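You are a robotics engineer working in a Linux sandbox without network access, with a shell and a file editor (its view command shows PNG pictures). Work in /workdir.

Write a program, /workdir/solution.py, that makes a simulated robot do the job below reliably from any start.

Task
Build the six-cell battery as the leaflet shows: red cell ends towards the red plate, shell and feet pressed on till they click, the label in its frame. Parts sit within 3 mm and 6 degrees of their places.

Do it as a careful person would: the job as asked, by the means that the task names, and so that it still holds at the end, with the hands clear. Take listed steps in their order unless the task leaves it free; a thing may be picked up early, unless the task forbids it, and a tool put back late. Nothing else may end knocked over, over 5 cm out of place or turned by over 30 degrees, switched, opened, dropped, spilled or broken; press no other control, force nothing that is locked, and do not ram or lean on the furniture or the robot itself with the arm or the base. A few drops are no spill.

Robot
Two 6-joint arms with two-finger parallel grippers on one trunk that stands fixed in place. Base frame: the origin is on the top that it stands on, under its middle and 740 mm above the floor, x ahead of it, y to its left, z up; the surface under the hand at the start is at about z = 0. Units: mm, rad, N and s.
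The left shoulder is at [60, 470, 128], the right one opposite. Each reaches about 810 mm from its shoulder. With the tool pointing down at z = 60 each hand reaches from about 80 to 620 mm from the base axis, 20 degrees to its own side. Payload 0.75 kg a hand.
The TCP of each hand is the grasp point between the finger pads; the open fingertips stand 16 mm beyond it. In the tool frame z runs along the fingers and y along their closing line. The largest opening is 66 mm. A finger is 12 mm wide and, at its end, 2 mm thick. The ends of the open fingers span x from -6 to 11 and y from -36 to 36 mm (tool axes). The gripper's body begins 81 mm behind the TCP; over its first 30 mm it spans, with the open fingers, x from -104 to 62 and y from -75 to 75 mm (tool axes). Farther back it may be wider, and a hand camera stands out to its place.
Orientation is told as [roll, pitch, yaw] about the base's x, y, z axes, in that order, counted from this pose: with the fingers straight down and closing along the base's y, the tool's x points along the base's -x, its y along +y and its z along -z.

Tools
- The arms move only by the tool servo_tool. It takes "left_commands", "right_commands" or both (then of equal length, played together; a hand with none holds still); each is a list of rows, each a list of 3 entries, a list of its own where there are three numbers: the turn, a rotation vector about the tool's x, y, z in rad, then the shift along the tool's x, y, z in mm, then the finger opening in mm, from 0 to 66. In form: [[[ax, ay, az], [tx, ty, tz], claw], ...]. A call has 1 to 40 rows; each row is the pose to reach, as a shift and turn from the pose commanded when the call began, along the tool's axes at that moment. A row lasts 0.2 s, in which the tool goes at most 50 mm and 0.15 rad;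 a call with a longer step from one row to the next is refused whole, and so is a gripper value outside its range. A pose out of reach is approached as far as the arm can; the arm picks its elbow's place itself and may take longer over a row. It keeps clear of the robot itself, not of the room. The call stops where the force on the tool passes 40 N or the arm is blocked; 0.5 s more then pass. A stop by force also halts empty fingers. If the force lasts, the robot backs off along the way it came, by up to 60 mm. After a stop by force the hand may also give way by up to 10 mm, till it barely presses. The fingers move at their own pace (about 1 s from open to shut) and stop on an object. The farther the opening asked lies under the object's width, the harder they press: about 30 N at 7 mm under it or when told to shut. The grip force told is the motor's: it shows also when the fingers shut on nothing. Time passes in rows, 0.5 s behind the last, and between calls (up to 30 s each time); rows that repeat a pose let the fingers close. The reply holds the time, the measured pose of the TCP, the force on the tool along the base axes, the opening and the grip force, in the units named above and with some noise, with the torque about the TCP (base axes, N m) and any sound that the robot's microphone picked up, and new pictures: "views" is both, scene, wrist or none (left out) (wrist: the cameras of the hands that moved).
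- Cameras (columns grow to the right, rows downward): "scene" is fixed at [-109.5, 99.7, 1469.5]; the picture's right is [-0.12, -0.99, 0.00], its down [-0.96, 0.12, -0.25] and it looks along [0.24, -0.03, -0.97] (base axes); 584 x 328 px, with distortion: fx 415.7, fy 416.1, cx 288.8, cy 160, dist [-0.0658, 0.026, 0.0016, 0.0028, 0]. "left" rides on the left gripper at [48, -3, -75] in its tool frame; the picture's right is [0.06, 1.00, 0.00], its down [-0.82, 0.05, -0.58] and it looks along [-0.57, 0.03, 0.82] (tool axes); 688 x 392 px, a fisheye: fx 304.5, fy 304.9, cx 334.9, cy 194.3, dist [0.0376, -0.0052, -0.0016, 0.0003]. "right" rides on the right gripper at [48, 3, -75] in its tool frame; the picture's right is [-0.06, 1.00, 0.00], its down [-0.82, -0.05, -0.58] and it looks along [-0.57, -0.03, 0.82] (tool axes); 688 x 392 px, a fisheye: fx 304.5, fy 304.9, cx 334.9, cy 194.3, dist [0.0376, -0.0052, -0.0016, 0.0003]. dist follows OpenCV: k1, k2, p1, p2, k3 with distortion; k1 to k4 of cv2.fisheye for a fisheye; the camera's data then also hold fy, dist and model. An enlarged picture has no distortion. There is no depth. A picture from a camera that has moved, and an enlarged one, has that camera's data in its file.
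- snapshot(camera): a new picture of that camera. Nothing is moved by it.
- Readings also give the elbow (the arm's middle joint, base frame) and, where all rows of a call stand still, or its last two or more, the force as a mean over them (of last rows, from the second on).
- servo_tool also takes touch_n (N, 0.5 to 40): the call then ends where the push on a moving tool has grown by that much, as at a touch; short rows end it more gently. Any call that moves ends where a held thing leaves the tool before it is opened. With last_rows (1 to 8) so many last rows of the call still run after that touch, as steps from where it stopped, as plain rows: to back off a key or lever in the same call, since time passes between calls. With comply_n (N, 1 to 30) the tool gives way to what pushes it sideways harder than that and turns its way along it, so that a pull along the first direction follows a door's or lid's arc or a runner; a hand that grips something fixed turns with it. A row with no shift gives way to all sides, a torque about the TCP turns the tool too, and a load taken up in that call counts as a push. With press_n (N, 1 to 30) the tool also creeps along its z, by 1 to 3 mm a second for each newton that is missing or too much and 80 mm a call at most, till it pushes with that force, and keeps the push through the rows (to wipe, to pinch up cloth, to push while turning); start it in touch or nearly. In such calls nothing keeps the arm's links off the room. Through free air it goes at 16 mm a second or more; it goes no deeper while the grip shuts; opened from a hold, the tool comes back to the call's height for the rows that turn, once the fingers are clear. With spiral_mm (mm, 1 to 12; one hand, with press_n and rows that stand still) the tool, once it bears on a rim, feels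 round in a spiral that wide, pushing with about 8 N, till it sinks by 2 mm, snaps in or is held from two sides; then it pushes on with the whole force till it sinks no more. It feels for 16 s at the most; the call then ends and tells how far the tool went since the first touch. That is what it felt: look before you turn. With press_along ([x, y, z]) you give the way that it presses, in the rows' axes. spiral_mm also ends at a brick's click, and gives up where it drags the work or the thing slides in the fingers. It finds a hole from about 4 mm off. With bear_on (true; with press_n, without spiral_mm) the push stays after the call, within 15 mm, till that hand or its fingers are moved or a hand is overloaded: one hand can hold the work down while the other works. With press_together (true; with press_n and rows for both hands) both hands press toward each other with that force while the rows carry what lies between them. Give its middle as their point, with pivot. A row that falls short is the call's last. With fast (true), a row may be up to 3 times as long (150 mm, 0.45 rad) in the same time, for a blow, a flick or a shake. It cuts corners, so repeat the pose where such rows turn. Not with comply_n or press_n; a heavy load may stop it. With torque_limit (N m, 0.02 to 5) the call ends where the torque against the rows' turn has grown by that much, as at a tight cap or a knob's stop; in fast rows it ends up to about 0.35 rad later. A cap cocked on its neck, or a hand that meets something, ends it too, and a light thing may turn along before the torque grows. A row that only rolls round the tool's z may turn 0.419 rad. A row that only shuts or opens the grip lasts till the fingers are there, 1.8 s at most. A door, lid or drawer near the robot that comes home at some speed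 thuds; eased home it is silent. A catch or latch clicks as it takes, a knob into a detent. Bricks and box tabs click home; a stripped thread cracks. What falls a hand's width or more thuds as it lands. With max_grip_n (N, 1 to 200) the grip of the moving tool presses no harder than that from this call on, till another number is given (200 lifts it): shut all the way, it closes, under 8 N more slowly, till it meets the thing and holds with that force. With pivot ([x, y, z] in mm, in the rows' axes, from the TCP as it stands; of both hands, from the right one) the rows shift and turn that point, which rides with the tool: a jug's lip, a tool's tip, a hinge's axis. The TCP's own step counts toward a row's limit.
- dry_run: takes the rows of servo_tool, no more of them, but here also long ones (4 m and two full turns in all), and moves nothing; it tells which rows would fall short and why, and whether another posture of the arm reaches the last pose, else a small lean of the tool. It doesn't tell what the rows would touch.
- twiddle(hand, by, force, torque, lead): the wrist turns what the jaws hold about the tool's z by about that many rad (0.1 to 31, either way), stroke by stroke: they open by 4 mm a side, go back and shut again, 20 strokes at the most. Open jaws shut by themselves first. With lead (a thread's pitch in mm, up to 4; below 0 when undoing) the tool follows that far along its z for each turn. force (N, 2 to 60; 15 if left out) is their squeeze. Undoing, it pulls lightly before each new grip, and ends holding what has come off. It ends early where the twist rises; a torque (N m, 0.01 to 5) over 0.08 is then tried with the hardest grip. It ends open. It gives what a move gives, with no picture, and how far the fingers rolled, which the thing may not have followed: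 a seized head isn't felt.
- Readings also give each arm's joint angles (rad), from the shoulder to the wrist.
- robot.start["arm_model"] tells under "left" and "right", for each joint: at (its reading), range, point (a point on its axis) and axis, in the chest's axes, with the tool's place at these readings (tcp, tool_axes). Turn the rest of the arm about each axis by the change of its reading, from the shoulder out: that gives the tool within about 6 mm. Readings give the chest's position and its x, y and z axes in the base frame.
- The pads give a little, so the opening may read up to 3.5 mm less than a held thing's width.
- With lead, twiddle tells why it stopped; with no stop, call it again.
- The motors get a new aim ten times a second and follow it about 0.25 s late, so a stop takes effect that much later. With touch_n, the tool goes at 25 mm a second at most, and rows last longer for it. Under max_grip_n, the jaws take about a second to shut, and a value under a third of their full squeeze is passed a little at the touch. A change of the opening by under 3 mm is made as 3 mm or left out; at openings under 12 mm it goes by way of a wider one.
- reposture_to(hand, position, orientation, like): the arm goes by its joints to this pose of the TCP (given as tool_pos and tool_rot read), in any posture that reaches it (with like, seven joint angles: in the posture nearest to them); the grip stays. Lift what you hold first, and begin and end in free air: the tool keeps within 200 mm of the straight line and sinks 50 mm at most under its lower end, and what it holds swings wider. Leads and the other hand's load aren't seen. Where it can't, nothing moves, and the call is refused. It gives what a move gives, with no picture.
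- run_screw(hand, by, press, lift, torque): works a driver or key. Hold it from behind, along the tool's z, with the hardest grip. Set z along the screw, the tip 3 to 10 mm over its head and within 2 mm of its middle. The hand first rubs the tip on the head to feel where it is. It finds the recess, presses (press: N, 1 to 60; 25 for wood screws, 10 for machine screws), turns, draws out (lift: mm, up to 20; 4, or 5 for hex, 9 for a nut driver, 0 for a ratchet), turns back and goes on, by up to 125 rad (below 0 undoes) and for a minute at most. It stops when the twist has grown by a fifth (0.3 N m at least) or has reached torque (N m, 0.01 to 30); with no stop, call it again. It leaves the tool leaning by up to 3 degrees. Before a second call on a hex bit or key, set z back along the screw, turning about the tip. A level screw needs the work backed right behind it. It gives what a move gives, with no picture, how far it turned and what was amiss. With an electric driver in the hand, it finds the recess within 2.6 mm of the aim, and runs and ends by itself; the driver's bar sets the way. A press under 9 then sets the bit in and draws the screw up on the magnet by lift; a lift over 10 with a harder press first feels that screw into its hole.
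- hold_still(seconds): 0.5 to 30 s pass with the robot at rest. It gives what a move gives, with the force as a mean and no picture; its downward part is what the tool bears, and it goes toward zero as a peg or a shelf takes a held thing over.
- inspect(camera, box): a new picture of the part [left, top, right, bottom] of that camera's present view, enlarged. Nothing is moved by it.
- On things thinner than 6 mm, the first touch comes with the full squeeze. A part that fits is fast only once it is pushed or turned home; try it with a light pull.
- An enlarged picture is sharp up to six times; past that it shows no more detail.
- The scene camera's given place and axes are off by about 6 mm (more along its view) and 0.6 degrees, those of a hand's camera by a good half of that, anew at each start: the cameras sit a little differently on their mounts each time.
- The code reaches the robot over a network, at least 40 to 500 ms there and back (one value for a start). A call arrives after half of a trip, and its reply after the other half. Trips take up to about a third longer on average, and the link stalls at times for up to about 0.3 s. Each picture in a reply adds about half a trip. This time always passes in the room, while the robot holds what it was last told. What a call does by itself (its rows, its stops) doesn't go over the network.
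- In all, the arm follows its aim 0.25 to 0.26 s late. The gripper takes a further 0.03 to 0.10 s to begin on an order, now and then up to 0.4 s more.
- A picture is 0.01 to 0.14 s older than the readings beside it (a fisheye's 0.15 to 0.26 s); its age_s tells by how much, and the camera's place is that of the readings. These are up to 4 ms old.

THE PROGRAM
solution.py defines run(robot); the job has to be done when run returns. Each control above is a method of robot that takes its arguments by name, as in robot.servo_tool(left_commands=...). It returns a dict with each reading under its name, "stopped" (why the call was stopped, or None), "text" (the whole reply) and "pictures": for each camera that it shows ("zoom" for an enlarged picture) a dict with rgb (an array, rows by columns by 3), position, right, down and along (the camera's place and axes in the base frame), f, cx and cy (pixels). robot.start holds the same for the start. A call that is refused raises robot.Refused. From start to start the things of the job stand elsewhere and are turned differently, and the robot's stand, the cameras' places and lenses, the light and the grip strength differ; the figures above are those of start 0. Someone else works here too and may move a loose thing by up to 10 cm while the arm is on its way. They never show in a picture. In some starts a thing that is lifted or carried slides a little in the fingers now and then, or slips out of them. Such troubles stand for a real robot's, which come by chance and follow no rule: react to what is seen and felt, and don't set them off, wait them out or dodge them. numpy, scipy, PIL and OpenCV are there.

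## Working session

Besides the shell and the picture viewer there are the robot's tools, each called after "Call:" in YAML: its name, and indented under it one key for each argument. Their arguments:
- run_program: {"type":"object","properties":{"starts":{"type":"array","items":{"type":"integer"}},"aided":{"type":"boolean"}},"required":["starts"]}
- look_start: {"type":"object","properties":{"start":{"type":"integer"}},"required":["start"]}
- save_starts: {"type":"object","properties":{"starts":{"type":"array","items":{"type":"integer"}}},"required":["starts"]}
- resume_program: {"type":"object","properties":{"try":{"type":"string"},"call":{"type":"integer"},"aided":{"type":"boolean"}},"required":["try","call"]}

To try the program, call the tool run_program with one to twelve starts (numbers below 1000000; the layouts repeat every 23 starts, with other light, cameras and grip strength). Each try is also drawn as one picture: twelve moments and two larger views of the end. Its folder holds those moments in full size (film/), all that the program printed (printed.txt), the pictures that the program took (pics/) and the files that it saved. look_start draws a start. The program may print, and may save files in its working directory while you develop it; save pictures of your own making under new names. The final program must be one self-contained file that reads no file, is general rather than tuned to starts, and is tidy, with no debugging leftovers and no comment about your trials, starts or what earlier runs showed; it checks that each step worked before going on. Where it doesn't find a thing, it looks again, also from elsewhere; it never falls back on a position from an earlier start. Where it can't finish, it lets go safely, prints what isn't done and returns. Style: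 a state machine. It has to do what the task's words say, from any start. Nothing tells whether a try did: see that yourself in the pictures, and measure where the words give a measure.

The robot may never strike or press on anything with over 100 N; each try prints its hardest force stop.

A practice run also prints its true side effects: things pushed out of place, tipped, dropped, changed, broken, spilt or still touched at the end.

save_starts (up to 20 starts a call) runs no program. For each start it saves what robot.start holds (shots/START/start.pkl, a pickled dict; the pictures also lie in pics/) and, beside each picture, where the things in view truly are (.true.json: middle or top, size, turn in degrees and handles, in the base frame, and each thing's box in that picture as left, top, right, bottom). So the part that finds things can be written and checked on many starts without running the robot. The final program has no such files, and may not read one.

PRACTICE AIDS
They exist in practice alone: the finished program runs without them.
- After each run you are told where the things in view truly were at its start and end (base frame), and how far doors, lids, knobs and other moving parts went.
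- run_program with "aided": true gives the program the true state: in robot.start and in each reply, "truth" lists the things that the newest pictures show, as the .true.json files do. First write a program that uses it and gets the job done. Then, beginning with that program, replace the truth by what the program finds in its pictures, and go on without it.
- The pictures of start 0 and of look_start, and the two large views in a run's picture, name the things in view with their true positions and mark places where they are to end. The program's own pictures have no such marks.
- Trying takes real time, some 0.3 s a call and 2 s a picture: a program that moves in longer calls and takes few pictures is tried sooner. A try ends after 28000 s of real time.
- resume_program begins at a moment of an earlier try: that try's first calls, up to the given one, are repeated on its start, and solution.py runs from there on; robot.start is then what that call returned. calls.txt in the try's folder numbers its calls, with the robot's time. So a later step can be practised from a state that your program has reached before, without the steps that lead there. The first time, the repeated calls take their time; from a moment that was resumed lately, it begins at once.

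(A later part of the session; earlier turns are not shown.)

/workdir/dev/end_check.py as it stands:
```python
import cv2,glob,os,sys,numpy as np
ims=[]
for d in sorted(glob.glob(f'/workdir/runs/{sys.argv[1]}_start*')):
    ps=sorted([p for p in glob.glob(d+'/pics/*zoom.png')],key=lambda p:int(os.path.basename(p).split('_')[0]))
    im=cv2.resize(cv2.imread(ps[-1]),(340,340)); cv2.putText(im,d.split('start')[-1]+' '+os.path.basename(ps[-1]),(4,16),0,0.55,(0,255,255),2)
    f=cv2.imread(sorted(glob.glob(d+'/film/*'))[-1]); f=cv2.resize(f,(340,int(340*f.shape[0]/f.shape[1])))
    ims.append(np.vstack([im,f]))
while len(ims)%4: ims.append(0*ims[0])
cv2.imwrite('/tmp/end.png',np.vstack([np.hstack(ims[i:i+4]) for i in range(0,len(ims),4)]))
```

```bash
cd /workdir && cat dev/src/50_skills.py dev/src/55_label.py; grep -n -i -E 'truth|open\(|pickle|imwrite|debug|todo|start [0-9]|run [0-9]|trial|earlier' solution.py; python3 -m pyflakes solution.py 2>&1 | head
```

```text
# --------------------------------------------------------------------------- what an arm can do

HOVER = 24.0
FOREARM = 42.0
HEIGHTS = (72, 100, 135, 180, 240)  # at which the hand travels
SIDES = (0.8, -0.8, 0.45, -0.45, 1.4, -1.4, 0)  # turns of the hand for a view from the side
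ALONG, ACROSS = (0, np.pi), (np.pi / 2, -np.pi / 2)


def squared(frame, hold):
    """A held part's pose in the tool's frame as the pads leave it: midway between them and parallel to them."""
    across = frame[:3, :3] @ hold[:3, 1]
    return pose(frame[:3, 3] * (1, 0, 1), rotation(np.cross(across, (0, 1, 0))) @ frame[:3, :3])


def sighting(point, distance, yaw, pitch=0.0, roll=0.0, slant=0.36):
    """The tool's pose from which its camera sees that point at that distance; at the usual slant, between the fingers."""
    return tool_pose(point, yaw, pitch, roll) @ pose(-np.array([48, 0, -75]) - distance * unit((-slant, 0, 0.93)))


class Worker(Arm):
    """An arm that knows the bench: it keeps clear of things, looks at parts, takes them and sets them down."""

    def __init__(self, robot, side, bench):
        super().__init__(robot, side)
        self.bench, self.parking = bench, tool_pose((280, self.sign * 400, 230))
        self.fellow = None
        bench.note_arm(self)

    # ---- getting about

    def load(self):
        if self.held is not None:
            return apply(self.in_hand, grid(np.linspace(-1, 1, 9), (-1, 1), (-1, 1)) * self.held.kind.half)

    def forearm_room(self, joints):
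        forearm = np.linspace(*self.chain.links(joints)[1][[2, 4]], 9)
        return min(box.clearance(forearm).min() for box in self.bench.walls + [self.bench.fixtures['trunk']]) - FOREARM

    def room(self, path, width=0.0):
        """The least room that the arm and its load have in these postures."""
        boxes, width = self.bench.boxes([self.held]) + hand_boxes(self.fellow.pose), max(self.width, self.claw, width)
        return min(min(self.bench.clearance(self.chain.forward(joints), width, boxes, self.load()), self.forearm_room(joints))
                   for joints in path)

    def leeway(self, tool):
        """The room between the arm and the fixtures at that pose."""
        joints = self.chain.posture(tool, 0.0)
        return -np.inf if joints is None else min(self.forearm_room(joints), self.bench.fixture_room(tool, self.width))

    def can_go(self, tool):
        """Whether the hand can get to that pose and open wide there."""
        joints = self.chain.posture(tool)
        return joints is not None and self.room([joints], 66) > 10 and self.route(tool) is not None

    def open_for(self, tool):
        """Opens the fingers as wide as there is room for at that pose."""
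        self.grip(next((width for width in range(66, 20, -6) if self.bench.fixture_room(tool, width) > 0), 20))

    def raised(self, tool, height):
        return self.chain.drawn_in(shifted(tool, UP * max(height - tool[2, 3], 0)))

    def routes(self, target):
        """Ways up, across and down to target, the lowest and shortest first, as their room to spare and their joint angles."""
        for height in np.unique(np.maximum(HEIGHTS, min(self.pose[2, 3], target[2, 3]))):
            first, last = self.raised(self.pose, height), self.raised(target, height)
            hubs = [pose((270, self.sign * aside, height), end[:3, :3]) for aside in (200, 20, 330) for end in (first, last)]
            for stops, arc in [([last], False), ([last], True)] + [([hub, last], False) for hub in hubs]:
                try:
                    rise, across = self.line(first, 12.0), []
                    for stop in stops:
                        across += self.line(stop, start=(rise + across)[-1], arc=arc)
                    fall = self.line(target, 12.0, across[-1])
                except Trouble:
                    continue
                path = rise + rise[-1:] * (len(rise) > 1) + across + across[-1:] * (len(fall) > 1) + fall
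                yield self.room(rise[-1:] + across), path

    def route(self, target):
        """The first roomy way to target, else the roomiest; or None. Out of a tight spot, it may be as tight as that."""
        aloft = self.chain.posture(self.raised(self.pose, HEIGHTS[-1]), 0.0)
        best = (min(max(self.room([joints]) for joints in (self.joints, aloft) if joints is not None) - 1, -2.0), None)
        for route in self.routes(target):
            best = max(best, route, key=lambda option: option[0])
            if best[0] > 9:
                break
        return best[1]

    def travel(self, target):
        path = self.route(target)
        if path is None:
            raise Trouble('the %s arm has no clear way' % self.side)
        self.follow(path)

    def rise(self, height):
        self.move(self.raised(self.pose, self.pose[2, 3] + height), 5.0, free=False)

    def back_off(self, distance, step=10.0):
        self.move(self.pose @ pose((0, 0, -distance)), step, free=False)

    def get_clear(self):
        """Draws the hand out of its work: an empty one opens a little and goes back, if there is room; else it goes up."""
        low, beside = self.pose[2, 3] < HEIGHTS[1], np.linalg.norm((self.pose - self.fellow.pose)[:3, 3]) < 100
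        if self.held is None and (low or beside):
            self.grip(self.width + 8)
            distance = 70 if beside else 30
            back = self.chain.posture(self.pose @ pose((0, 0, -distance)), 0.0)
            if back is not None and self.room([back]) > min(self.room([self.joints]), 3) - 1:
                return self.back_off(distance, 5.0)
        if low:
            self.rise(30)

    def park(self):
        if np.linalg.norm((self.pose - self.parking)[:3, 3]) > 30:
            self.travel(self.parking)

    def cost(self, tool, opening, boxes):
        """How awkward it is to come down to that pose and work there."""
        joints = self.chain.posture(tool)
        if joints is None or self.chain.posture(shifted(tool, UP * 32), 0.3) is None or self.forearm_room(joints) < 3:
            return np.inf
        room, stretch = self.bench.clearance(tool, opening, boxes), np.linalg.norm(self.chain.wrist(tool)) - REACH
        return max(3 - room, 0) + 2 * max(-room, 0) + 0.2 * abs(joints[5]) + max(stretch + 35, 0) / 8

    # ---- looking

    def picture_of(self, kind, frame, margin=10.0):
        return self.zoom_on(kind.corners(frame), margin)

    def face(self, points, distance, yaw, turns, pitch=0.0, slant=0.36):
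        """Goes to look at some points, turned from yaw by the first of these angles that serves; tells whether one did."""
        tools = [sighting(points.mean(0), distance + extra, yaw + turn, pitch + lean, slant=slant)
                 for extra, lean in ((0, 0.0), (0, 0.25), (0, -0.25), (45, 0.0), (45, 0.3), (45, -0.3)) for turn in turns]
        for tool in sorted(tools, key=lambda tool: self.bench.hidden(points, (tool @ self.mount)[:3, 3])):
            if self.can_go(tool):
                self.travel(tool)
                self.grip(66)
                return True
        return False

    def side_view(self, kind, frame, tool, attempt=0):
        """A picture of a part from beside the pose in which the tool is to work on it; each attempt prefers another side."""
        line = apply(frame, grid((-1, 0, 1), (0,), (0,)) * kind.half)
        if not self.face(line, max(110 + kind.half[0], 140), yaw_of(tool @ pose(axes=DOWN)), np.roll(SIDES, -attempt)):
            self.travel(self.raised(tool, 110))
            self.grip(66)
        return self.picture_of(kind, frame, 25.0)

    def measure_load(self):
        """Finds how the part lies in the fingers, and checks that the hand has room to make up for that."""
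        kind, frame = self.held.kind, self.pose @ self.in_hand
        view = self.picture_of(kind, frame).in_hand()
        turn = 1.5 / max(kind.half[0], 20)
        fit, slid = (Fit(kind.shape, [view], self.in_hand, spread, np.eye(3)).run() for spread in
                     ((2, 0.25, 1.2, 0.003, turn, 0.004), (4, 0.25, 3, 0.003, 2.5 * turn, 0.004)))
        fit = slid if slid.score > fit.score + 0.05 and slid.lines > fit.lines - 0.03 else fit
        if fit.score < kind.sure - 0.25:
            raise Trouble('the %s is not seen in the hand' % kind.name)
        self.in_hand = fit.pose
        if self.leeway(self.tool_for(frame)) < min(self.leeway(self.pose), 0) - 10:
            raise Trouble('the %s has slid too far in the fingers' % kind.name)

    # ---- handling

    def grips(self, kind, hold):
        return thickness(kind, hold) - kind.squash < self.width < thickness(kind, hold) + 2

    def take(self, part, frame, hold):
        """Comes down from just above a part and closes on it; if it gets no proper hold, once more a little lower."""
        kind, tool = part.kind, frame @ hold
        opening = max(thickness(kind, hold) + 9, 14)
        self.grip(opening)
        self.settle(tool @ pose((0, 0, -16)), across=1.0, height=2.5, turn=0.02)
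        self.move(tool @ pose((0, 0, -3)), 4.0)
        for deeper in (0.0, 2.0):
            self.settle(tool @ pose((0, 0, deeper)), across=0.8, height=0.7, turn=0.015, tries=4)
            if np.linalg.norm((self.pose - tool)[:3, 3]) > 3.5:
                self.bench.note_snags(apply(self.pose, TIP + grid((0,), (-opening / 2, opening / 2), (0,))))
                raise Trouble('the fingers do not get round the %s' % kind.name)
            in_hand = squared(inverse(self.pose) @ frame, hold)
            self.grip(0, kind.squeeze)
            if self.grips(kind, hold):
                self.held, self.in_hand, self.bench.snags = part, in_hand, []
                return
            missed = self.width < thickness(kind, hold) / 3
            self.grip(opening)
            if missed:
                break
        raise Trouble('the fingers missed the %s' % kind.name)

    def tool_for(self, frame):
        return frame @ inverse(self.in_hand)

    def let_go(self, by):
        self.held.pose, self.held = self.pose @ self.in_hand, None
        self.grip(max(self.width + by, 13))

    def set_down(self, frame):
        """Stands the held part on the bench."""
        self.travel(shifted(self.tool_for(frame), UP * HOVER))
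        self.measure_load()
        tool = self.tool_for(frame)
        self.settle(shifted(tool, UP * 8), across=1.5, height=2.0)
        self.descend(shifted(tool, UP * -0.8), 2.0)
        self.let_go(14.0)
        self.rise(HOVER)

    def unload(self):
        """Lowers what is held till it bears on something, and lets go."""
        self.descend(shifted(self.pose, UP * (TIP[2] + 3 - self.pose[2, 3])))
        self.let_go(14.0)
        self.back_off(HOVER)

    def slot_in(self, goal):
        """Lowers the held part into its seat, trying a little to each side until it goes in."""
        kind = self.held.kind
        for offset in ((0, 0), (0, 0), (0, 0.9), (0, -0.9), (1.2, 0), (-1.2, 0)):
            self.measure_load()
            tool = self.tool_for(goal @ pose((*offset, 0)))
            self.settle(shifted(tool, UP * kind.entry))
            if self.descend(shifted(tool, UP * kind.release)) < kind.play:
                return
            self.move(shifted(tool, UP * (kind.entry + 3)), 3.0, free=False)
        raise Trouble('the %s does not go into its seat' % kind.name)

    def tuck_in(self, goal):
        """Lowers a cell with one end first, slides that end against its plate and lets the other end down."""
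        def tool(way, along, height, tilt):
            return self.tool_for(goal @ pose((way * along, 0, height), rotation((0, way * tilt, 0))))
        first = min((1, -1), key=lambda way: np.linalg.norm(self.chain.wrist(tool(way, 0, 20, 0.13))))
        for way, shove in ((first, 2.0), (first, 3.5), (-first, 2.5)):
            self.measure_load()
            self.settle(tool(way, -1.5, CELL.entry, 0.13), across=0.7)
            if self.descend(tool(way, -1.5, 15.5, 0.13)) < CELL.play:
                self.move(tool(way, shove, 15.5, 0.13), 1.2, free=False)
                self.move(tool(way, shove - 0.8, 11.5, 0.0), 1.2, free=False)
                last = tool(way, shove - 1.4, CELL.release, 0.0)
                if self.descend(last) < CELL.play:
                    if self.above(last) < -1.5:  # any deeper, a finger may wedge between the cell and the board
                        self.move(last, 1.6, free=False)
                    return
            self.move(tool(way, 0, CELL.entry + 3, 0.0), 3.0, free=False)
        raise Trouble('the cell does not go between its plates')

    def pressing(self, spot, yaws):
        """The best pose in which to press on a spot, after its cost."""
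        boxes = list(self.bench.fixtures.values()) + hand_boxes(self.fellow.pose)
        tools = [spot @ holding(0, -3 * abs(lean), yaw, lean) for lean in LEANS[:7] for yaw in yaws]
        return cheapest((self.cost(tool, 0, boxes) + rank / 2, tool) for rank, tool in enumerate(tools))

    def bear_on(self, spot, force, done=lambda height: False, yaws=ACROSS + ALONG):
        """Presses on a spot with the fingertips, ever harder, until done(height over it); gives that height."""
        cost, tool = self.pressing(spot, yaws)
        if cost == np.inf:
            raise Trouble('the %s arm cannot press there' % self.side)
        self.travel(shifted(tool, UP * 12))
        self.settle(shifted(tool, UP * 10), across=0.8, height=2.0, turn=0.02)
        height, aim = self.descend(tool), tool
        try:
            for push in np.arange(8, force + 1, 4):
                if done(height) or self.force[2] > 37:
                    break
                self.push(aim, push)
                drift, height = (self.pose - tool)[:3, 3] * (1, 1, 0), self.above(tool)
                aim = shifted(aim, -0.6 * drift.clip(-1.5, 1.5))
        except Trouble as stop:
            print('The press ended early:', stop)
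        return height

    def press(self, *how):
        height = self.bear_on(*how)
        try:
            self.rise(14)
        except Trouble:  # a cell between the fingertips counts as held, and leaving it ends the move
            self.rise(14)
        return height
# --------------------------------------------------------------------------- handling the label
# The label's x runs from the end that overhangs the dispenser to the free end. Pinched at the first, it bends
# at a crease; the rest of it is the flap. Laying goes by stages: at 0 the flap hangs from the fingers, and
# at 1 it is bent so far that its free end lies flat and sticks.

PINCH = 12.0  # how far the fingers reach over the label's end
CREASE = -22.5
TAKING, LAYING = 0.5, 0.7  # how steeply the fingers point down while taking it and while laying it
HANGING = LAYING + 0.12
DRAW = 0.5  # how far the free end draws back as the flap is bent down
FREE_END = pose((LABEL.half[0], 0, 0))
PEEL = ((0, 0, 8), (-5, 0, 20), (-15, 0, 40), (-30, 0, 70))
WAITING, HIGH = (-50, 0, 35), 170.0  # where the label waits while its frame is found, and the height that it comes in at


def bent(angle):
    """A turn about the crease."""
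    return pose((CREASE, 0, 0), rotation((0, angle, 0))) @ pose((-CREASE, 0, 0))


def pinching(flip, skew):
    """The tool's pose in the frame of the label's pinched end."""
    axes = np.array([(0, 0, 1), (flip, 0, 0), (0, flip, 0)])
    return flat_pose(PINCH - LABEL.half[0], 0, 0, skew) @ pose(axes=axes) @ pose(-TIP)


def flap_line(stage):
    """The flap's middle line, in thirds, from the free end up to the crease."""
    slopes = np.maximum(HANGING - stage * (HANGING - LAYING * np.array([0, 1 / 6, 1 / 2])), 0)
    thirds = (LABEL.half[0] - CREASE) / 3 * np.c_[-np.cos(slopes), np.zeros(3), np.sin(slopes)]
    return np.cumsum(np.vstack([np.zeros(3), thirds]), 0)


def flap_shape(stage):
    """The flap, in the frame of its free end."""
    line, side = flap_line(stage), np.array([0, LABEL.half[1], 0])
    edges = [segment(line[k] + way * side, line[k + 1] + way * side) for k in range(3) for way in (1, -1)]
    margin = np.vstack([(line[:-1] + line[1:]) / 2 + way * 0.92 * side for way in (1, -1)]
                       + [0.1 * line[1] + share * side for share in (-0.7, 0, 0.7)])
    return lambda eye: (np.vstack(edges + [segment(side, -side)] * 2), [('white', margin, 1.0)])


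def laying(end, stage, slope=LAYING):
    """The pose of the pinched end, given that of the free end."""
    return end @ pose(flap_line(stage)[-1], rotation((0, slope, 0))) @ pose((-CREASE, 0, 0))


def label_plan(bench, arms, label, seat):
    """The arm, the hold and the way round with which the label is best taken and laid."""
    boxes = [box for box in bench.boxes([label]) if box is not bench.fixtures.get('overhang')]
    plans = [NO_PLAN]
    for arm in arms:
        goal = max((bench.goal(seat) @ spin for spin in LABEL.spins), key=lambda goal: -arm.sign * goal[1, 0])
        ends = [label.pose @ bent(TAKING)] + [laying(goal @ FREE_END, stage) for stage in (0, 1)]
        upside_down = goal[0, 1] < 0
        for flip, skew in product((1, -1), (0, 0.2, -0.2, 0.4, -0.4)):
            hold = pinching(flip, skew)
            waiting = laying(goal @ FREE_END @ pose(WAITING), 0) @ hold
            passed = (shifted(ends[0] @ hold, label.pose[:3, :3] @ PEEL[-1]), arm.raised(waiting, HIGH), waiting)
            if all(arm.chain.posture(tool, 0.3) is not None for tool in passed):
                cost = sum(arm.cost(end @ hold, 12, boxes) for end in ends) + 15 * abs(skew) + upside_down
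                plans.append(Plan(cost + label.wariness(arm, ends[0] @ hold), arm, None, hold, goal))
    return cheapest(plans)


class Laying:
    """One arm holds the label over the shell, and the other watches from the side of the free end."""

    def __init__(self, arm, goal):
        self.arm, self.helper, self.goal = arm, arm.fellow, goal
        self.aim = goal @ FREE_END

    def tool(self, stage, shift=(0, 0, 0)):
        return self.arm.tool_for(laying(self.aim @ pose(shift), stage))

    def picture(self):
        return self.helper.picture_of(LABEL, self.goal @ pose((0, 0, 10)), 20.0)

    def framed_picture(self):
        """A picture in which the frame is found anew, since the shell has some play in the jig."""
        view = self.picture()
        fit = Fit(frame_shape, [view], self.goal, (1.5, 1.5, 0.5, 0.003, 0.003, 0.008)).run()
        if fit.score > 0.7:
            self.goal = fit.pose
        return view

    def watch(self):
        spot = apply(self.goal, [(10, 0, 20)])
        if not self.helper.face(spot, 170, yaw_of(self.goal) + np.pi, (0, 0.3, -0.3, 0.6, -0.6), -0.35):
            raise Trouble('the frame cannot be watched')

    def approach(self):
        """Brings both hands to the shell, and finds the frame as the watching hand sees it."""
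        waiting = self.tool(0, WAITING)
        self.arm.travel(self.arm.raised(waiting, HIGH))
        self.arm.move(waiting, 10.0)
        self.watch()
        self.framed_picture()
        self.aim = self.goal @ FREE_END

    def measure_hold(self):
        """Finds how the hanging label lies in the fingers; tells whether it is there."""
        end = self.arm.pose @ self.arm.in_hand @ inverse(laying(np.eye(4), 0))
        views = [self.picture()]
        fit = max((Fit(flap_shape(0), views, end, scale * np.array([4, 2.5, 4, 0.03, 0.07, 0.05])).run() for scale in (1, 3)),
                  key=lambda fit: fit.score)
        if fit.score > LABEL.sure:
            self.arm.in_hand = inverse(self.arm.pose) @ laying(fit.pose, 0, LAYING + np.arcsin(fit.pose[2, 0]))
        return fit.score > LABEL.sure

    def measure_end(self, stage):
        """How far the free end, which is on the shell, lies off its place: along, across and turned."""
        views = [self.framed_picture()]
        place = self.goal @ FREE_END
        fit = Fit(flap_shape(stage), views, place, (2.5, 2.5, 0.3, 0.01, 0.04, 0.04)).run()
        if fit.score < LABEL.sure - 0.15:
            raise Trouble('the label is not seen on the shell')
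        error = inverse(place) @ fit.pose
        return np.array([*error[:2, 3], yaw_of(error)])

    def go_through(self, stages):
        for stage in stages:
            self.arm.move(self.tool(stage), 3.0, free=False)

    def line_up(self, stage=0.7):
        """Sets the free end down and slides it to its place."""
        self.go_through(np.linspace(0, stage, 4))
        for _ in range(4):
            self.arm.settle(self.tool(stage), across=0.4, height=1.0)
            along, across, turn = self.measure_end(stage) - (DRAW, 0, 0)
            held = self.arm.pose @ self.arm.in_hand @ inverse(laying(np.eye(4), stage))
            self.aim = flat_pose(*held[:2, 3], self.goal[2, 3], yaw_of(held)) @ inverse(flat_pose(along, across, 0, turn))
            if max(abs(along), abs(across), 45 * abs(turn)) < 0.7:
                break

    def roll_down(self):
        """Bends the flap down until it sticks; gives the most that a point of its middle line is off."""
        for stage in (0.8, 0.9, 1.0):
            self.arm.settle(self.tool(stage), across=0.5, height=0.8, turn=0.015, tries=4)
        self.go_through([1.1])
        along, across, turn = self.measure_end(1.1)
        return np.hypot(along, max(abs(across), abs(across - 2 * LABEL.half[0] * turn)))

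    def release(self):
        """The watching hand pins the flap down, while the other draws its finger off the glue."""
        self.helper.grip(0)
        self.helper.bear_on(self.goal @ pose((-CREASE, 0, -1.5)), 8.0)
        self.arm.let_go(8.0)
        self.arm.back_off(20, 2.0)
        self.arm.rise(HOVER)
        self.helper.rise(14)
python3.13: No module named pyflakes
```

Call:
run_program:
  starts: [114,102,106,130,131,155,156,134]

```text
start 114: the program ran to its end; ended at 1745 s after 969 calls; force stops 0; side effects: none; picture: runs/048_start114/film.png
truly, at the start (base frame, mm): round cell middle [143.0, 13.0, 9.0], turned 65.0 degrees; round cell middle [157.0, -69.0, 9.0], turned 152.0 degrees; round cell middle [461.0, 309.0, 9.0], turned -88.0 degrees; round cell middle [248.0, 361.0, 12.0], turned 42.0 degrees; round cell middle [415.0, -3.0, 9.0], turned -56.0 degrees; round cell middle [55.0, 102.0, 9.0], turned -9.0 degrees; black contact plate middle [384.0, 199.0, 15.0], turned -88.0 degrees; white contact plate middle [381.0, 299.0, 15.0], turned -88.0 degrees; white contact plate middle [385.0, 149.0, 15.0], turned -88.0 degrees; red contact plate middle [382.0, 249.0, 15.0], turned -88.0 degrees; green protection board middle [146.0, -179.0, 9.0], turned -170.0 degrees; yellow connector middle [328.0, -301.0, 15.0], turned -97.0 degrees; rating label middle [418.0, -111.0, 75.0], turned -90.0 degrees; upper shell middle [548.0, -361.0, 14.0], turned -138.0 degrees; rubber foot middle [128.0, -320.0, 4.0], turned -65.0 degrees; rubber foot middle [339.0, -148.0, 4.0], turned -57.0 degrees
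truly, at the end (base frame, mm): round cell middle [281.0, -100.0, 19.0], turned -90.0 degrees; round cell middle [282.0, -171.0, 19.0], turned -90.0 degrees; round cell middle [259.0, -171.0, 19.0], turned -90.0 degrees; round cell middle [259.0, -101.0, 19.0], turned -90.0 degrees; green protection board middle [296.0, -70.0, 19.0], turned -90.0 degrees; yellow connector middle [297.0, -170.0, 19.0], turned -90.0 degrees; rating label middle [275.0, -100.0, 32.0], turned 0.0 degrees; upper shell middle [275.0, -100.0, 26.0], turned -90.0 degrees; rubber foot middle [275.0, -190.0, 36.0], turned -96.0 degrees; rubber foot middle [275.0, -10.0, 36.0], turned 169.0 degrees; parts board middle [357.0, -406.0, 6.0], turned -107.0 degrees; parts board middle [311.0, 223.0, 7.0], turned -88.0 degrees; lower shell middle [275.0, -100.0, 15.0], turned -90.0 degrees; leaflet middle [563.0, 190.0, 133.0], turned -93.0 degrees; label feeder middle [456.0, -111.0, 38.0], turned -90.0 degrees
The battery is built

start 102: the program ran to its end; ended at 2032 s after 985 calls; force stops 0; side effects: none; picture: runs/048_start102/film.png
truly, at the start (base frame, mm): round cell middle [101.0, 325.0, 9.0], turned -30.0 degrees; round cell middle [234.0, 300.0, 15.0], turned 22.0 degrees; round cell middle [65.0, 77.0, 9.0], turned 26.0 degrees; round cell middle [383.0, 483.0, 9.0], turned 107.0 degrees; round cell middle [368.0, 403.0, 15.0], turned -13.0 degrees; round cell middle [404.0, 113.0, 9.0], turned -85.0 degrees; black contact plate middle [377.0, 265.0, 15.0], turned -90.0 degrees; white contact plate middle [377.0, 365.0, 15.0], turned -90.0 degrees; white contact plate middle [377.0, 215.0, 15.0], turned -90.0 degrees; red contact plate middle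 [377.0, 315.0, 15.0], turned -90.0 degrees; green protection board middle [452.0, -127.0, 9.0], turned 43.0 degrees; yellow connector middle [415.0, -455.0, 15.0], turned 106.0 degrees; rating label middle [363.0, 0.0, 75.0], turned -88.0 degrees; upper shell middle [479.0, -316.0, 16.0], turned -38.0 degrees; rubber foot middle [191.0, -133.0, 4.0], turned -73.0 degrees; rubber foot middle [350.0, -391.0, 14.0], turned -107.0 degrees
truly, at the end (base frame, mm): round cell middle [281.0, 1.0, 19.0], turned -90.0 degrees; round cell middle [281.0, -71.0, 19.0], turned -90.0 degrees; rating label middle [274.0, 1.0, 32.0], turned 180.0 degrees; upper shell middle [275.0, 0.0, 26.0], turned -90.0 degrees; rubber foot middle [275.0, 90.0, 36.0], turned -70.0 degrees; rubber foot middle [275.0, -90.0, 36.0], turned -150.0 degrees; parts board middle [305.0, 290.0, 7.0], turned -90.0 degrees; parts board middle [361.0, -333.0, 6.0], turned -90.0 degrees; leaflet middle [584.0, 300.0, 133.0], turned -90.0 degrees
The battery is built

start 106: the program ran to its end; ended at 1680 s after 924 calls; force stops 0; side effects: none; picture: runs/048_start106/film.png
truly, at the start (base frame, mm): round cell middle [62.0, 99.0, 9.0], turned 128.0 degrees; round cell middle [360.0, 21.0, 12.0], turned -71.0 degrees; round cell middle [466.0, 56.0, 9.0], turned 116.0 degrees; round cell middle [401.0, 343.0, 9.0], turned -40.0 degrees; round cell middle [281.0, 66.0, 15.0], turned -151.0 degrees; round cell middle [147.0, -82.0, 9.0], turned 105.0 degrees; black contact plate middle [391.0, 143.0, 15.0], turned -92.0 degrees; white contact plate middle [395.0, 242.0, 15.0], turned -92.0 degrees; white contact plate middle [390.0, 93.0, 15.0], turned -92.0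 degrees; red contact plate middle [393.0, 192.0, 15.0], turned -92.0 degrees; green protection board middle [338.0, -591.0, 9.0], turned 150.0 degrees; yellow connector middle [291.0, -309.0, 15.0], turned 113.0 degrees; rating label middle [429.0, -93.0, 75.0], turned -107.0 degrees; upper shell middle [449.0, -290.0, 15.0], turned 37.0 degrees; rubber foot middle [137.0, -169.0, 4.0], turned 92.0 degrees; rubber foot middle [199.0, -175.0, 4.0], turned -24.0 degrees
truly, at the end (base frame, mm): round cell middle [259.0, -101.0, 19.0], turned -90.0 degrees; round cell middle [259.0, -30.0, 19.0], turned -90.0 degrees; round cell middle [281.0, -101.0, 19.0], turned -90.0 degrees; round cell middle [282.0, -172.0, 19.0], turned -90.0 degrees; yellow connector middle [297.0, -171.0, 19.0], turned 90.0 degrees; rating label middle [275.0, -100.0, 32.0], turned 0.0 degrees; upper shell middle [275.0, -100.0, 26.0], turned 90.0 degrees; rubber foot middle [275.0, -10.0, 36.0], turned 123.0 degrees; rubber foot middle [275.0, -190.0, 36.0], turned 7.0 degrees; parts board middle [311.0, -379.0, 6.0], turned -97.0 degrees; parts board middle [320.0, 170.0, 7.0], turned -92.0 degrees; lower shell middle [275.0, -100.0, 15.0], turned -90.0 degrees; leaflet middle [584.0, 200.0, 133.0], turned -90.0 degrees; label feeder middle [466.0, -104.0, 38.0], turned -107.0 degrees
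The battery is built

start 130: the program ran to its end; ended at 2173 s after 1006 calls; force stops 0; side effects: none; picture: runs/048_start130/film.png
truly, at the start (base frame, mm): round cell middle [145.0, 351.0, 9.0], turned 101.0 degrees; round cell middle [300.0, 336.0, 17.0], turned -126.0 degrees; round cell middle [131.0, -5.0, 9.0], turned 42.0 degrees; round cell middle [333.0, 467.0, 9.0], turned -62.0 degrees; round cell middle [417.0, 101.0, 9.0], turned -66.0 degrees; black contact plate middle [377.0, 265.0, 15.0], turned -90.0 degrees; white contact plate middle [377.0, 365.0, 15.0], turned -90.0 degrees; white contact plate middle [377.0, 215.0, 15.0], turned -90.0 degrees; red contact plate middle [377.0, 315.0, 15.0], turned -90.0 degrees; green protection board middle [86.0, -234.0, 9.0], turned 177.0 degrees; yellow connector middle [310.0, -150.0, 9.0], turned 12.0 degrees; rating label middle [370.0, -15.0, 75.0], turned -99.0 degrees; upper shell middle [395.0, -244.0, 16.0], turned 175.0 degrees; rubber foot middle [438.0, -122.0, 4.0], turned -100.0 degrees; rubber foot middle [65.0, -322.0, 4.0], turned -149.0 degrees; lower shell middle [275.0, 0.0, 15.0], turned -90.0 degrees
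truly, at the end (base frame, mm): round cell middle [281.0, 1.0, 19.0], turned -90.0 degrees; round cell middle [281.0, 71.0, 19.0], turned -90.0 degrees; round cell middle [281.0, -70.0, 19.0], turned -90.0 degrees; green protection board middle [296.0, 30.0, 19.0], turned -90.0 degrees; yellow connector middle [297.0, -70.0, 19.0], turned 90.0 degrees; rating label middle [275.0, 0.0, 32.0], turned 180.0 degrees; upper shell middle [275.0, 0.0, 26.0], turned -90.0 degrees; rubber foot middle [275.0, 90.0, 36.0], turned -102.0 degrees; rubber foot middle [275.0, -90.0, 36.0], turned -169.0 degrees; parts board middle [325.0, -324.0, 6.0], turned -84.0 degrees; parts board middle [305.0, 290.0, 7.0], turned -90.0 degrees; leaflet middle [573.0, 325.0, 133.0], turned -88.0 degrees; label feeder middle [407.0, -21.0, 38.0], turned -99.0 degrees
Trouble: stopped in row 5 (right hand): the held thing left the tool; the commanded pose is now the measured one
The battery is built

start 131: the program ran to its end; ended at 1872 s after 965 calls; force stops 0; side effects: none; picture: runs/048_start131/film.png
truly, at the start (base frame, mm): round cell middle [54.0, 181.0, 9.0], turned 58.0 degrees; round cell middle [179.0, 217.0, 9.0], turned 139.0 degrees; round cell middle [402.0, 569.0, 9.0], turned 158.0 degrees; round cell middle [32.0, 258.0, 9.0], turned 150.0 degrees; round cell middle [410.0, 161.0, 9.0], turned 72.0 degrees; round cell middle [394.0, 200.0, 9.0], turned -164.0 degrees; black contact plate middle [377.0, 365.0, 15.0], turned -90.0 degrees; white contact plate middle [377.0, 465.0, 15.0], turned -90.0 degrees; white contact plate middle [377.0, 315.0, 15.0], turned -90.0 degrees; red contact plate middle [377.0, 415.0, 15.0], turned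 -90.0 degrees; green protection board middle [221.0, -203.0, 13.0], turned 8.0 degrees; yellow connector middle [375.0, -39.0, 12.0], turned 86.0 degrees; rating label middle [467.0, 58.0, 75.0], turned -96.0 degrees; upper shell middle [513.0, -208.0, 15.0], turned -152.0 degrees; rubber foot middle [316.0, -145.0, 10.0], turned 160.0 degrees; rubber foot middle [122.0, -177.0, 4.0], turned 113.0 degrees
truly, at the end (base frame, mm): round cell middle [259.0, 30.0, 19.0], turned -90.0 degrees; round cell middle [259.0, 100.0, 19.0], turned -90.0 degrees; round cell middle [282.0, 29.0, 19.0], turned -90.0 degrees; round cell middle [281.0, 101.0, 19.0], turned -90.0 degrees; green protection board middle [296.0, 130.0, 19.0], turned -90.0 degrees; yellow connector middle [297.0, 30.0, 19.0], turned 90.0 degrees; rating label middle [274.0, 101.0, 32.0], turned 179.0 degrees; upper shell middle [275.0, 100.0, 26.0], turned -90.0 degrees; rubber foot middle [275.0, 190.0, 36.0], turned 102.0 degrees; rubber foot middle [275.0, 10.0, 36.0], turned 144.0 degrees; parts board middle [305.0, 390.0, 7.0], turned -90.0 degrees; parts board middle [364.0, -192.0, 6.0], turned -88.0 degrees; leaflet middle [583.0, 396.0, 133.0], turned -90.0 degrees; lower shell middle [275.0, 100.0, 15.0], turned -90.0 degrees
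The battery is built

start 155: the program ran to its end; ended at 1937 s after 1016 calls; force stops 0; side effects: none; picture: runs/048_start155/film.png
truly, at the start (base frame, mm): round cell middle [186.0, -93.0, 9.0], turned 71.0 degrees; round cell middle [366.0, 410.0, 15.0], turned 163.0 degrees; round cell middle [373.0, 70.0, 9.0], turned -115.0 degrees; round cell middle [443.0, 285.0, 9.0], turned -63.0 degrees; round cell middle [104.0, 159.0, 9.0], turned -125.0 degrees; round cell middle [226.0, 416.0, 15.0], turned 1.0 degrees; black contact plate middle [369.0, 276.0, 15.0], turned -90.0 degrees; white contact plate middle [370.0, 376.0, 15.0], turned -90.0 degrees; white contact plate middle [369.0, 226.0, 15.0], turned -90.0 degrees; red contact plate middle [370.0, 326.0, 15.0], turned -90.0 degrees; green protection board middle [515.0, -177.0, 9.0], turned 5.0 degrees; yellow connector middle [541.0, -106.0, 9.0], turned 19.0 degrees; rating label middle [364.0, -59.0, 75.0], turned -79.0 degrees; upper shell middle [404.0, -358.0, 15.0], turned 93.0 degrees; rubber foot middle [253.0, -219.0, 10.0], turned -73.0 degrees; rubber foot middle [84.0, -254.0, 4.0], turned 72.0 degrees
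truly, at the end (base frame, mm): round cell middle [281.0, -69.0, 19.0], turned -90.0 degrees; round cell middle [259.0, -70.0, 19.0], turned -89.0 degrees; round cell middle [281.0, 1.0, 19.0], turned -89.0 degrees; rating label middle [275.0, 0.0, 32.0], turned 0.0 degrees; upper shell middle [275.0, 1.0, 26.0], turned -90.0 degrees; rubber foot middle [275.0, 91.0, 36.0], turned -51.0 degrees; rubber foot middle [275.0, -89.0, 36.0], turned 47.0 degrees; parts board middle [305.0, -305.0, 6.0], turned -90.0 degrees; parts board middle [298.0, 302.0, 7.0], turned -90.0 degrees; leaflet middle [583.0, 328.0, 133.0], turned -90.0 degrees; label feeder middle [401.0, -52.0, 38.0], turned -79.0 degrees
The battery is built

start 156: the program ran to its end; ended at 1888 s after 1011 calls; force stops 0; side effects: none; picture: runs/048_start156/film.png
truly, at the start (base frame, mm): round cell middle [210.0, 199.0, 15.0], turned 2.0 degrees; round cell middle [81.0, -61.0, 9.0], turned 79.0 degrees; round cell middle [306.0, 55.0, 13.0], turned -134.0 degrees; round cell middle [170.0, -123.0, 9.0], turned -43.0 degrees; round cell middle [94.0, 200.0, 9.0], turned 133.0 degrees; round cell middle [184.0, 386.0, 9.0], turned -131.0 degrees; black contact plate middle [377.0, 165.0, 15.0], turned -90.0 degrees; white contact plate middle [377.0, 265.0, 15.0], turned -90.0 degrees; white contact plate middle [377.0, 115.0, 15.0], turned -90.0 degrees; red contact plate middle [377.0, 215.0, 15.0], turned -90.0 degrees; green protection board middle [308.0, -545.0, 13.0], turned 133.0 degrees; yellow connector middle [115.0, -291.0, 9.0], turned 88.0 degrees; rating label middle [363.0, -86.0, 75.0], turned -88.0 degrees; upper shell middle [456.0, -360.0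, 16.0], turned -81.0 degrees; rubber foot middle [331.0, -324.0, 10.0], turned -111.0 degrees; rubber foot middle [329.0, -261.0, 10.0], turned 89.0 degrees
truly, at the end (base frame, mm): round cell middle [259.0, -101.0, 19.0], turned -90.0 degrees; round cell middle [259.0, -171.0, 19.0], turned -90.0 degrees; round cell middle [258.0, -30.0, 19.0], turned -90.0 degrees; round cell middle [281.0, -171.0, 19.0], turned -90.0 degrees; white contact plate middle [270.0, -136.0, 19.0], turned -91.0 degrees; green protection board middle [297.0, -70.0, 19.0], turned -90.0 degrees; rating label middle [275.0, -101.0, 32.0], turned 0.0 degrees; upper shell middle [275.0, -100.0, 26.0], turned 90.0 degrees; rubber foot middle [275.0, -190.0, 36.0], turned -101.0 degrees; rubber foot middle [275.0, -10.0, 36.0], turned 125.0 degrees; parts board middle [383.0, -394.0, 6.0], turned -97.0 degrees; parts board middle [305.0, 190.0, 7.0], turned -90.0 degrees; leaflet middle [534.0, 212.0, 133.0], turned -91.0 degrees; lower shell middle [275.0, -100.0, 15.0], turned -90.0 degrees; label feeder middle [401.0, -84.0, 38.0], turned -88.0 degrees
Trouble: the label is not seen on the shell
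The battery is built

start 134: the program ran to its end; ended at 2005 s after 945 calls; force stops 0; side effects: none; picture: runs/048_start134/film.png
truly, at the start (base frame, mm): round cell middle [255.0, 238.0, 17.0], turned 85.0 degrees; round cell middle [118.0, 96.0, 9.0], turned -138.0 degrees; round cell middle [298.0, 346.0, 15.0], turned -20.0 degrees; round cell middle [405.0, 14.0, 9.0], turned 92.0 degrees; round cell middle [345.0, 32.0, 9.0], turned -70.0 degrees; round cell middle [142.0, -104.0, 9.0], turned -91.0 degrees; black contact plate middle [409.0, 189.0, 15.0], turned -97.0 degrees; white contact plate middle [422.0, 289.0, 15.0], turned -97.0 degrees; white contact plate middle [403.0, 140.0, 15.0], turned -97.0 degrees; red contact plate middle [416.0, 239.0, 15.0], turned -97.0 degrees; green protection board middle [49.0, -162.0, 9.0], turned -22.0 degrees; yellow connector middle [300.0, -420.0, 15.0], turned 73.0 degrees; rating label middle [453.0, -119.0, 75.0], turned -77.0 degrees; upper shell middle [466.0, -351.0, 16.0], turned -129.0 degrees; rubber foot middle [189.0, -101.0, 4.0], turned 114.0 degrees; rubber foot middle [288.0, -265.0, 10.0], turned -107.0 degrees
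truly, at the end (base frame, mm): round cell middle [259.0, -100.0, 19.0], turned -90.0 degrees; round cell middle [260.0, -171.0, 19.0], turned -90.0 degrees; round cell middle [281.0, -100.0, 19.0], turned -90.0 degrees; round cell middle [282.0, -171.0, 19.0], turned -90.0 degrees; green protection board middle [296.0, -70.0, 19.0], turned -90.0 degrees; yellow connector middle [298.0, -170.0, 19.0], turned 90.0 degrees; rating label middle [275.0, -99.0, 32.0], turned 0.0 degrees; upper shell middle [275.0, -100.0, 26.0], turned -90.0 degrees; rubber foot middle [275.0, -10.0, 36.0], turned 90.0 degrees; rubber foot middle [275.0, -190.0, 36.0], turned -101.0 degrees; parts board middle [353.0, -398.0, 6.0], turned -105.0 degrees; parts board middle [341.0, 223.0, 7.0], turned -97.0 degrees; lower shell middle [275.0, -100.0, 15.0], turned -90.0 degrees; leaflet middle [584.0, 200.0, 133.0], turned -90.0 degrees; label feeder middle [490.0, -110.0, 38.0], turned -77.0 degrees
The battery is built
```

```bash
cd /workdir && cmp solution.py dev/solution_v046.py && echo same; ls -d runs/048*; python3 dev/open_check.py 048; python3 dev/end_check.py 048
```

```text
same
runs/048_start102
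runs/048_start106
runs/048_start114
runs/048_start130
runs/048_start131
runs/048_start134
runs/048_start155
runs/048_start156
```

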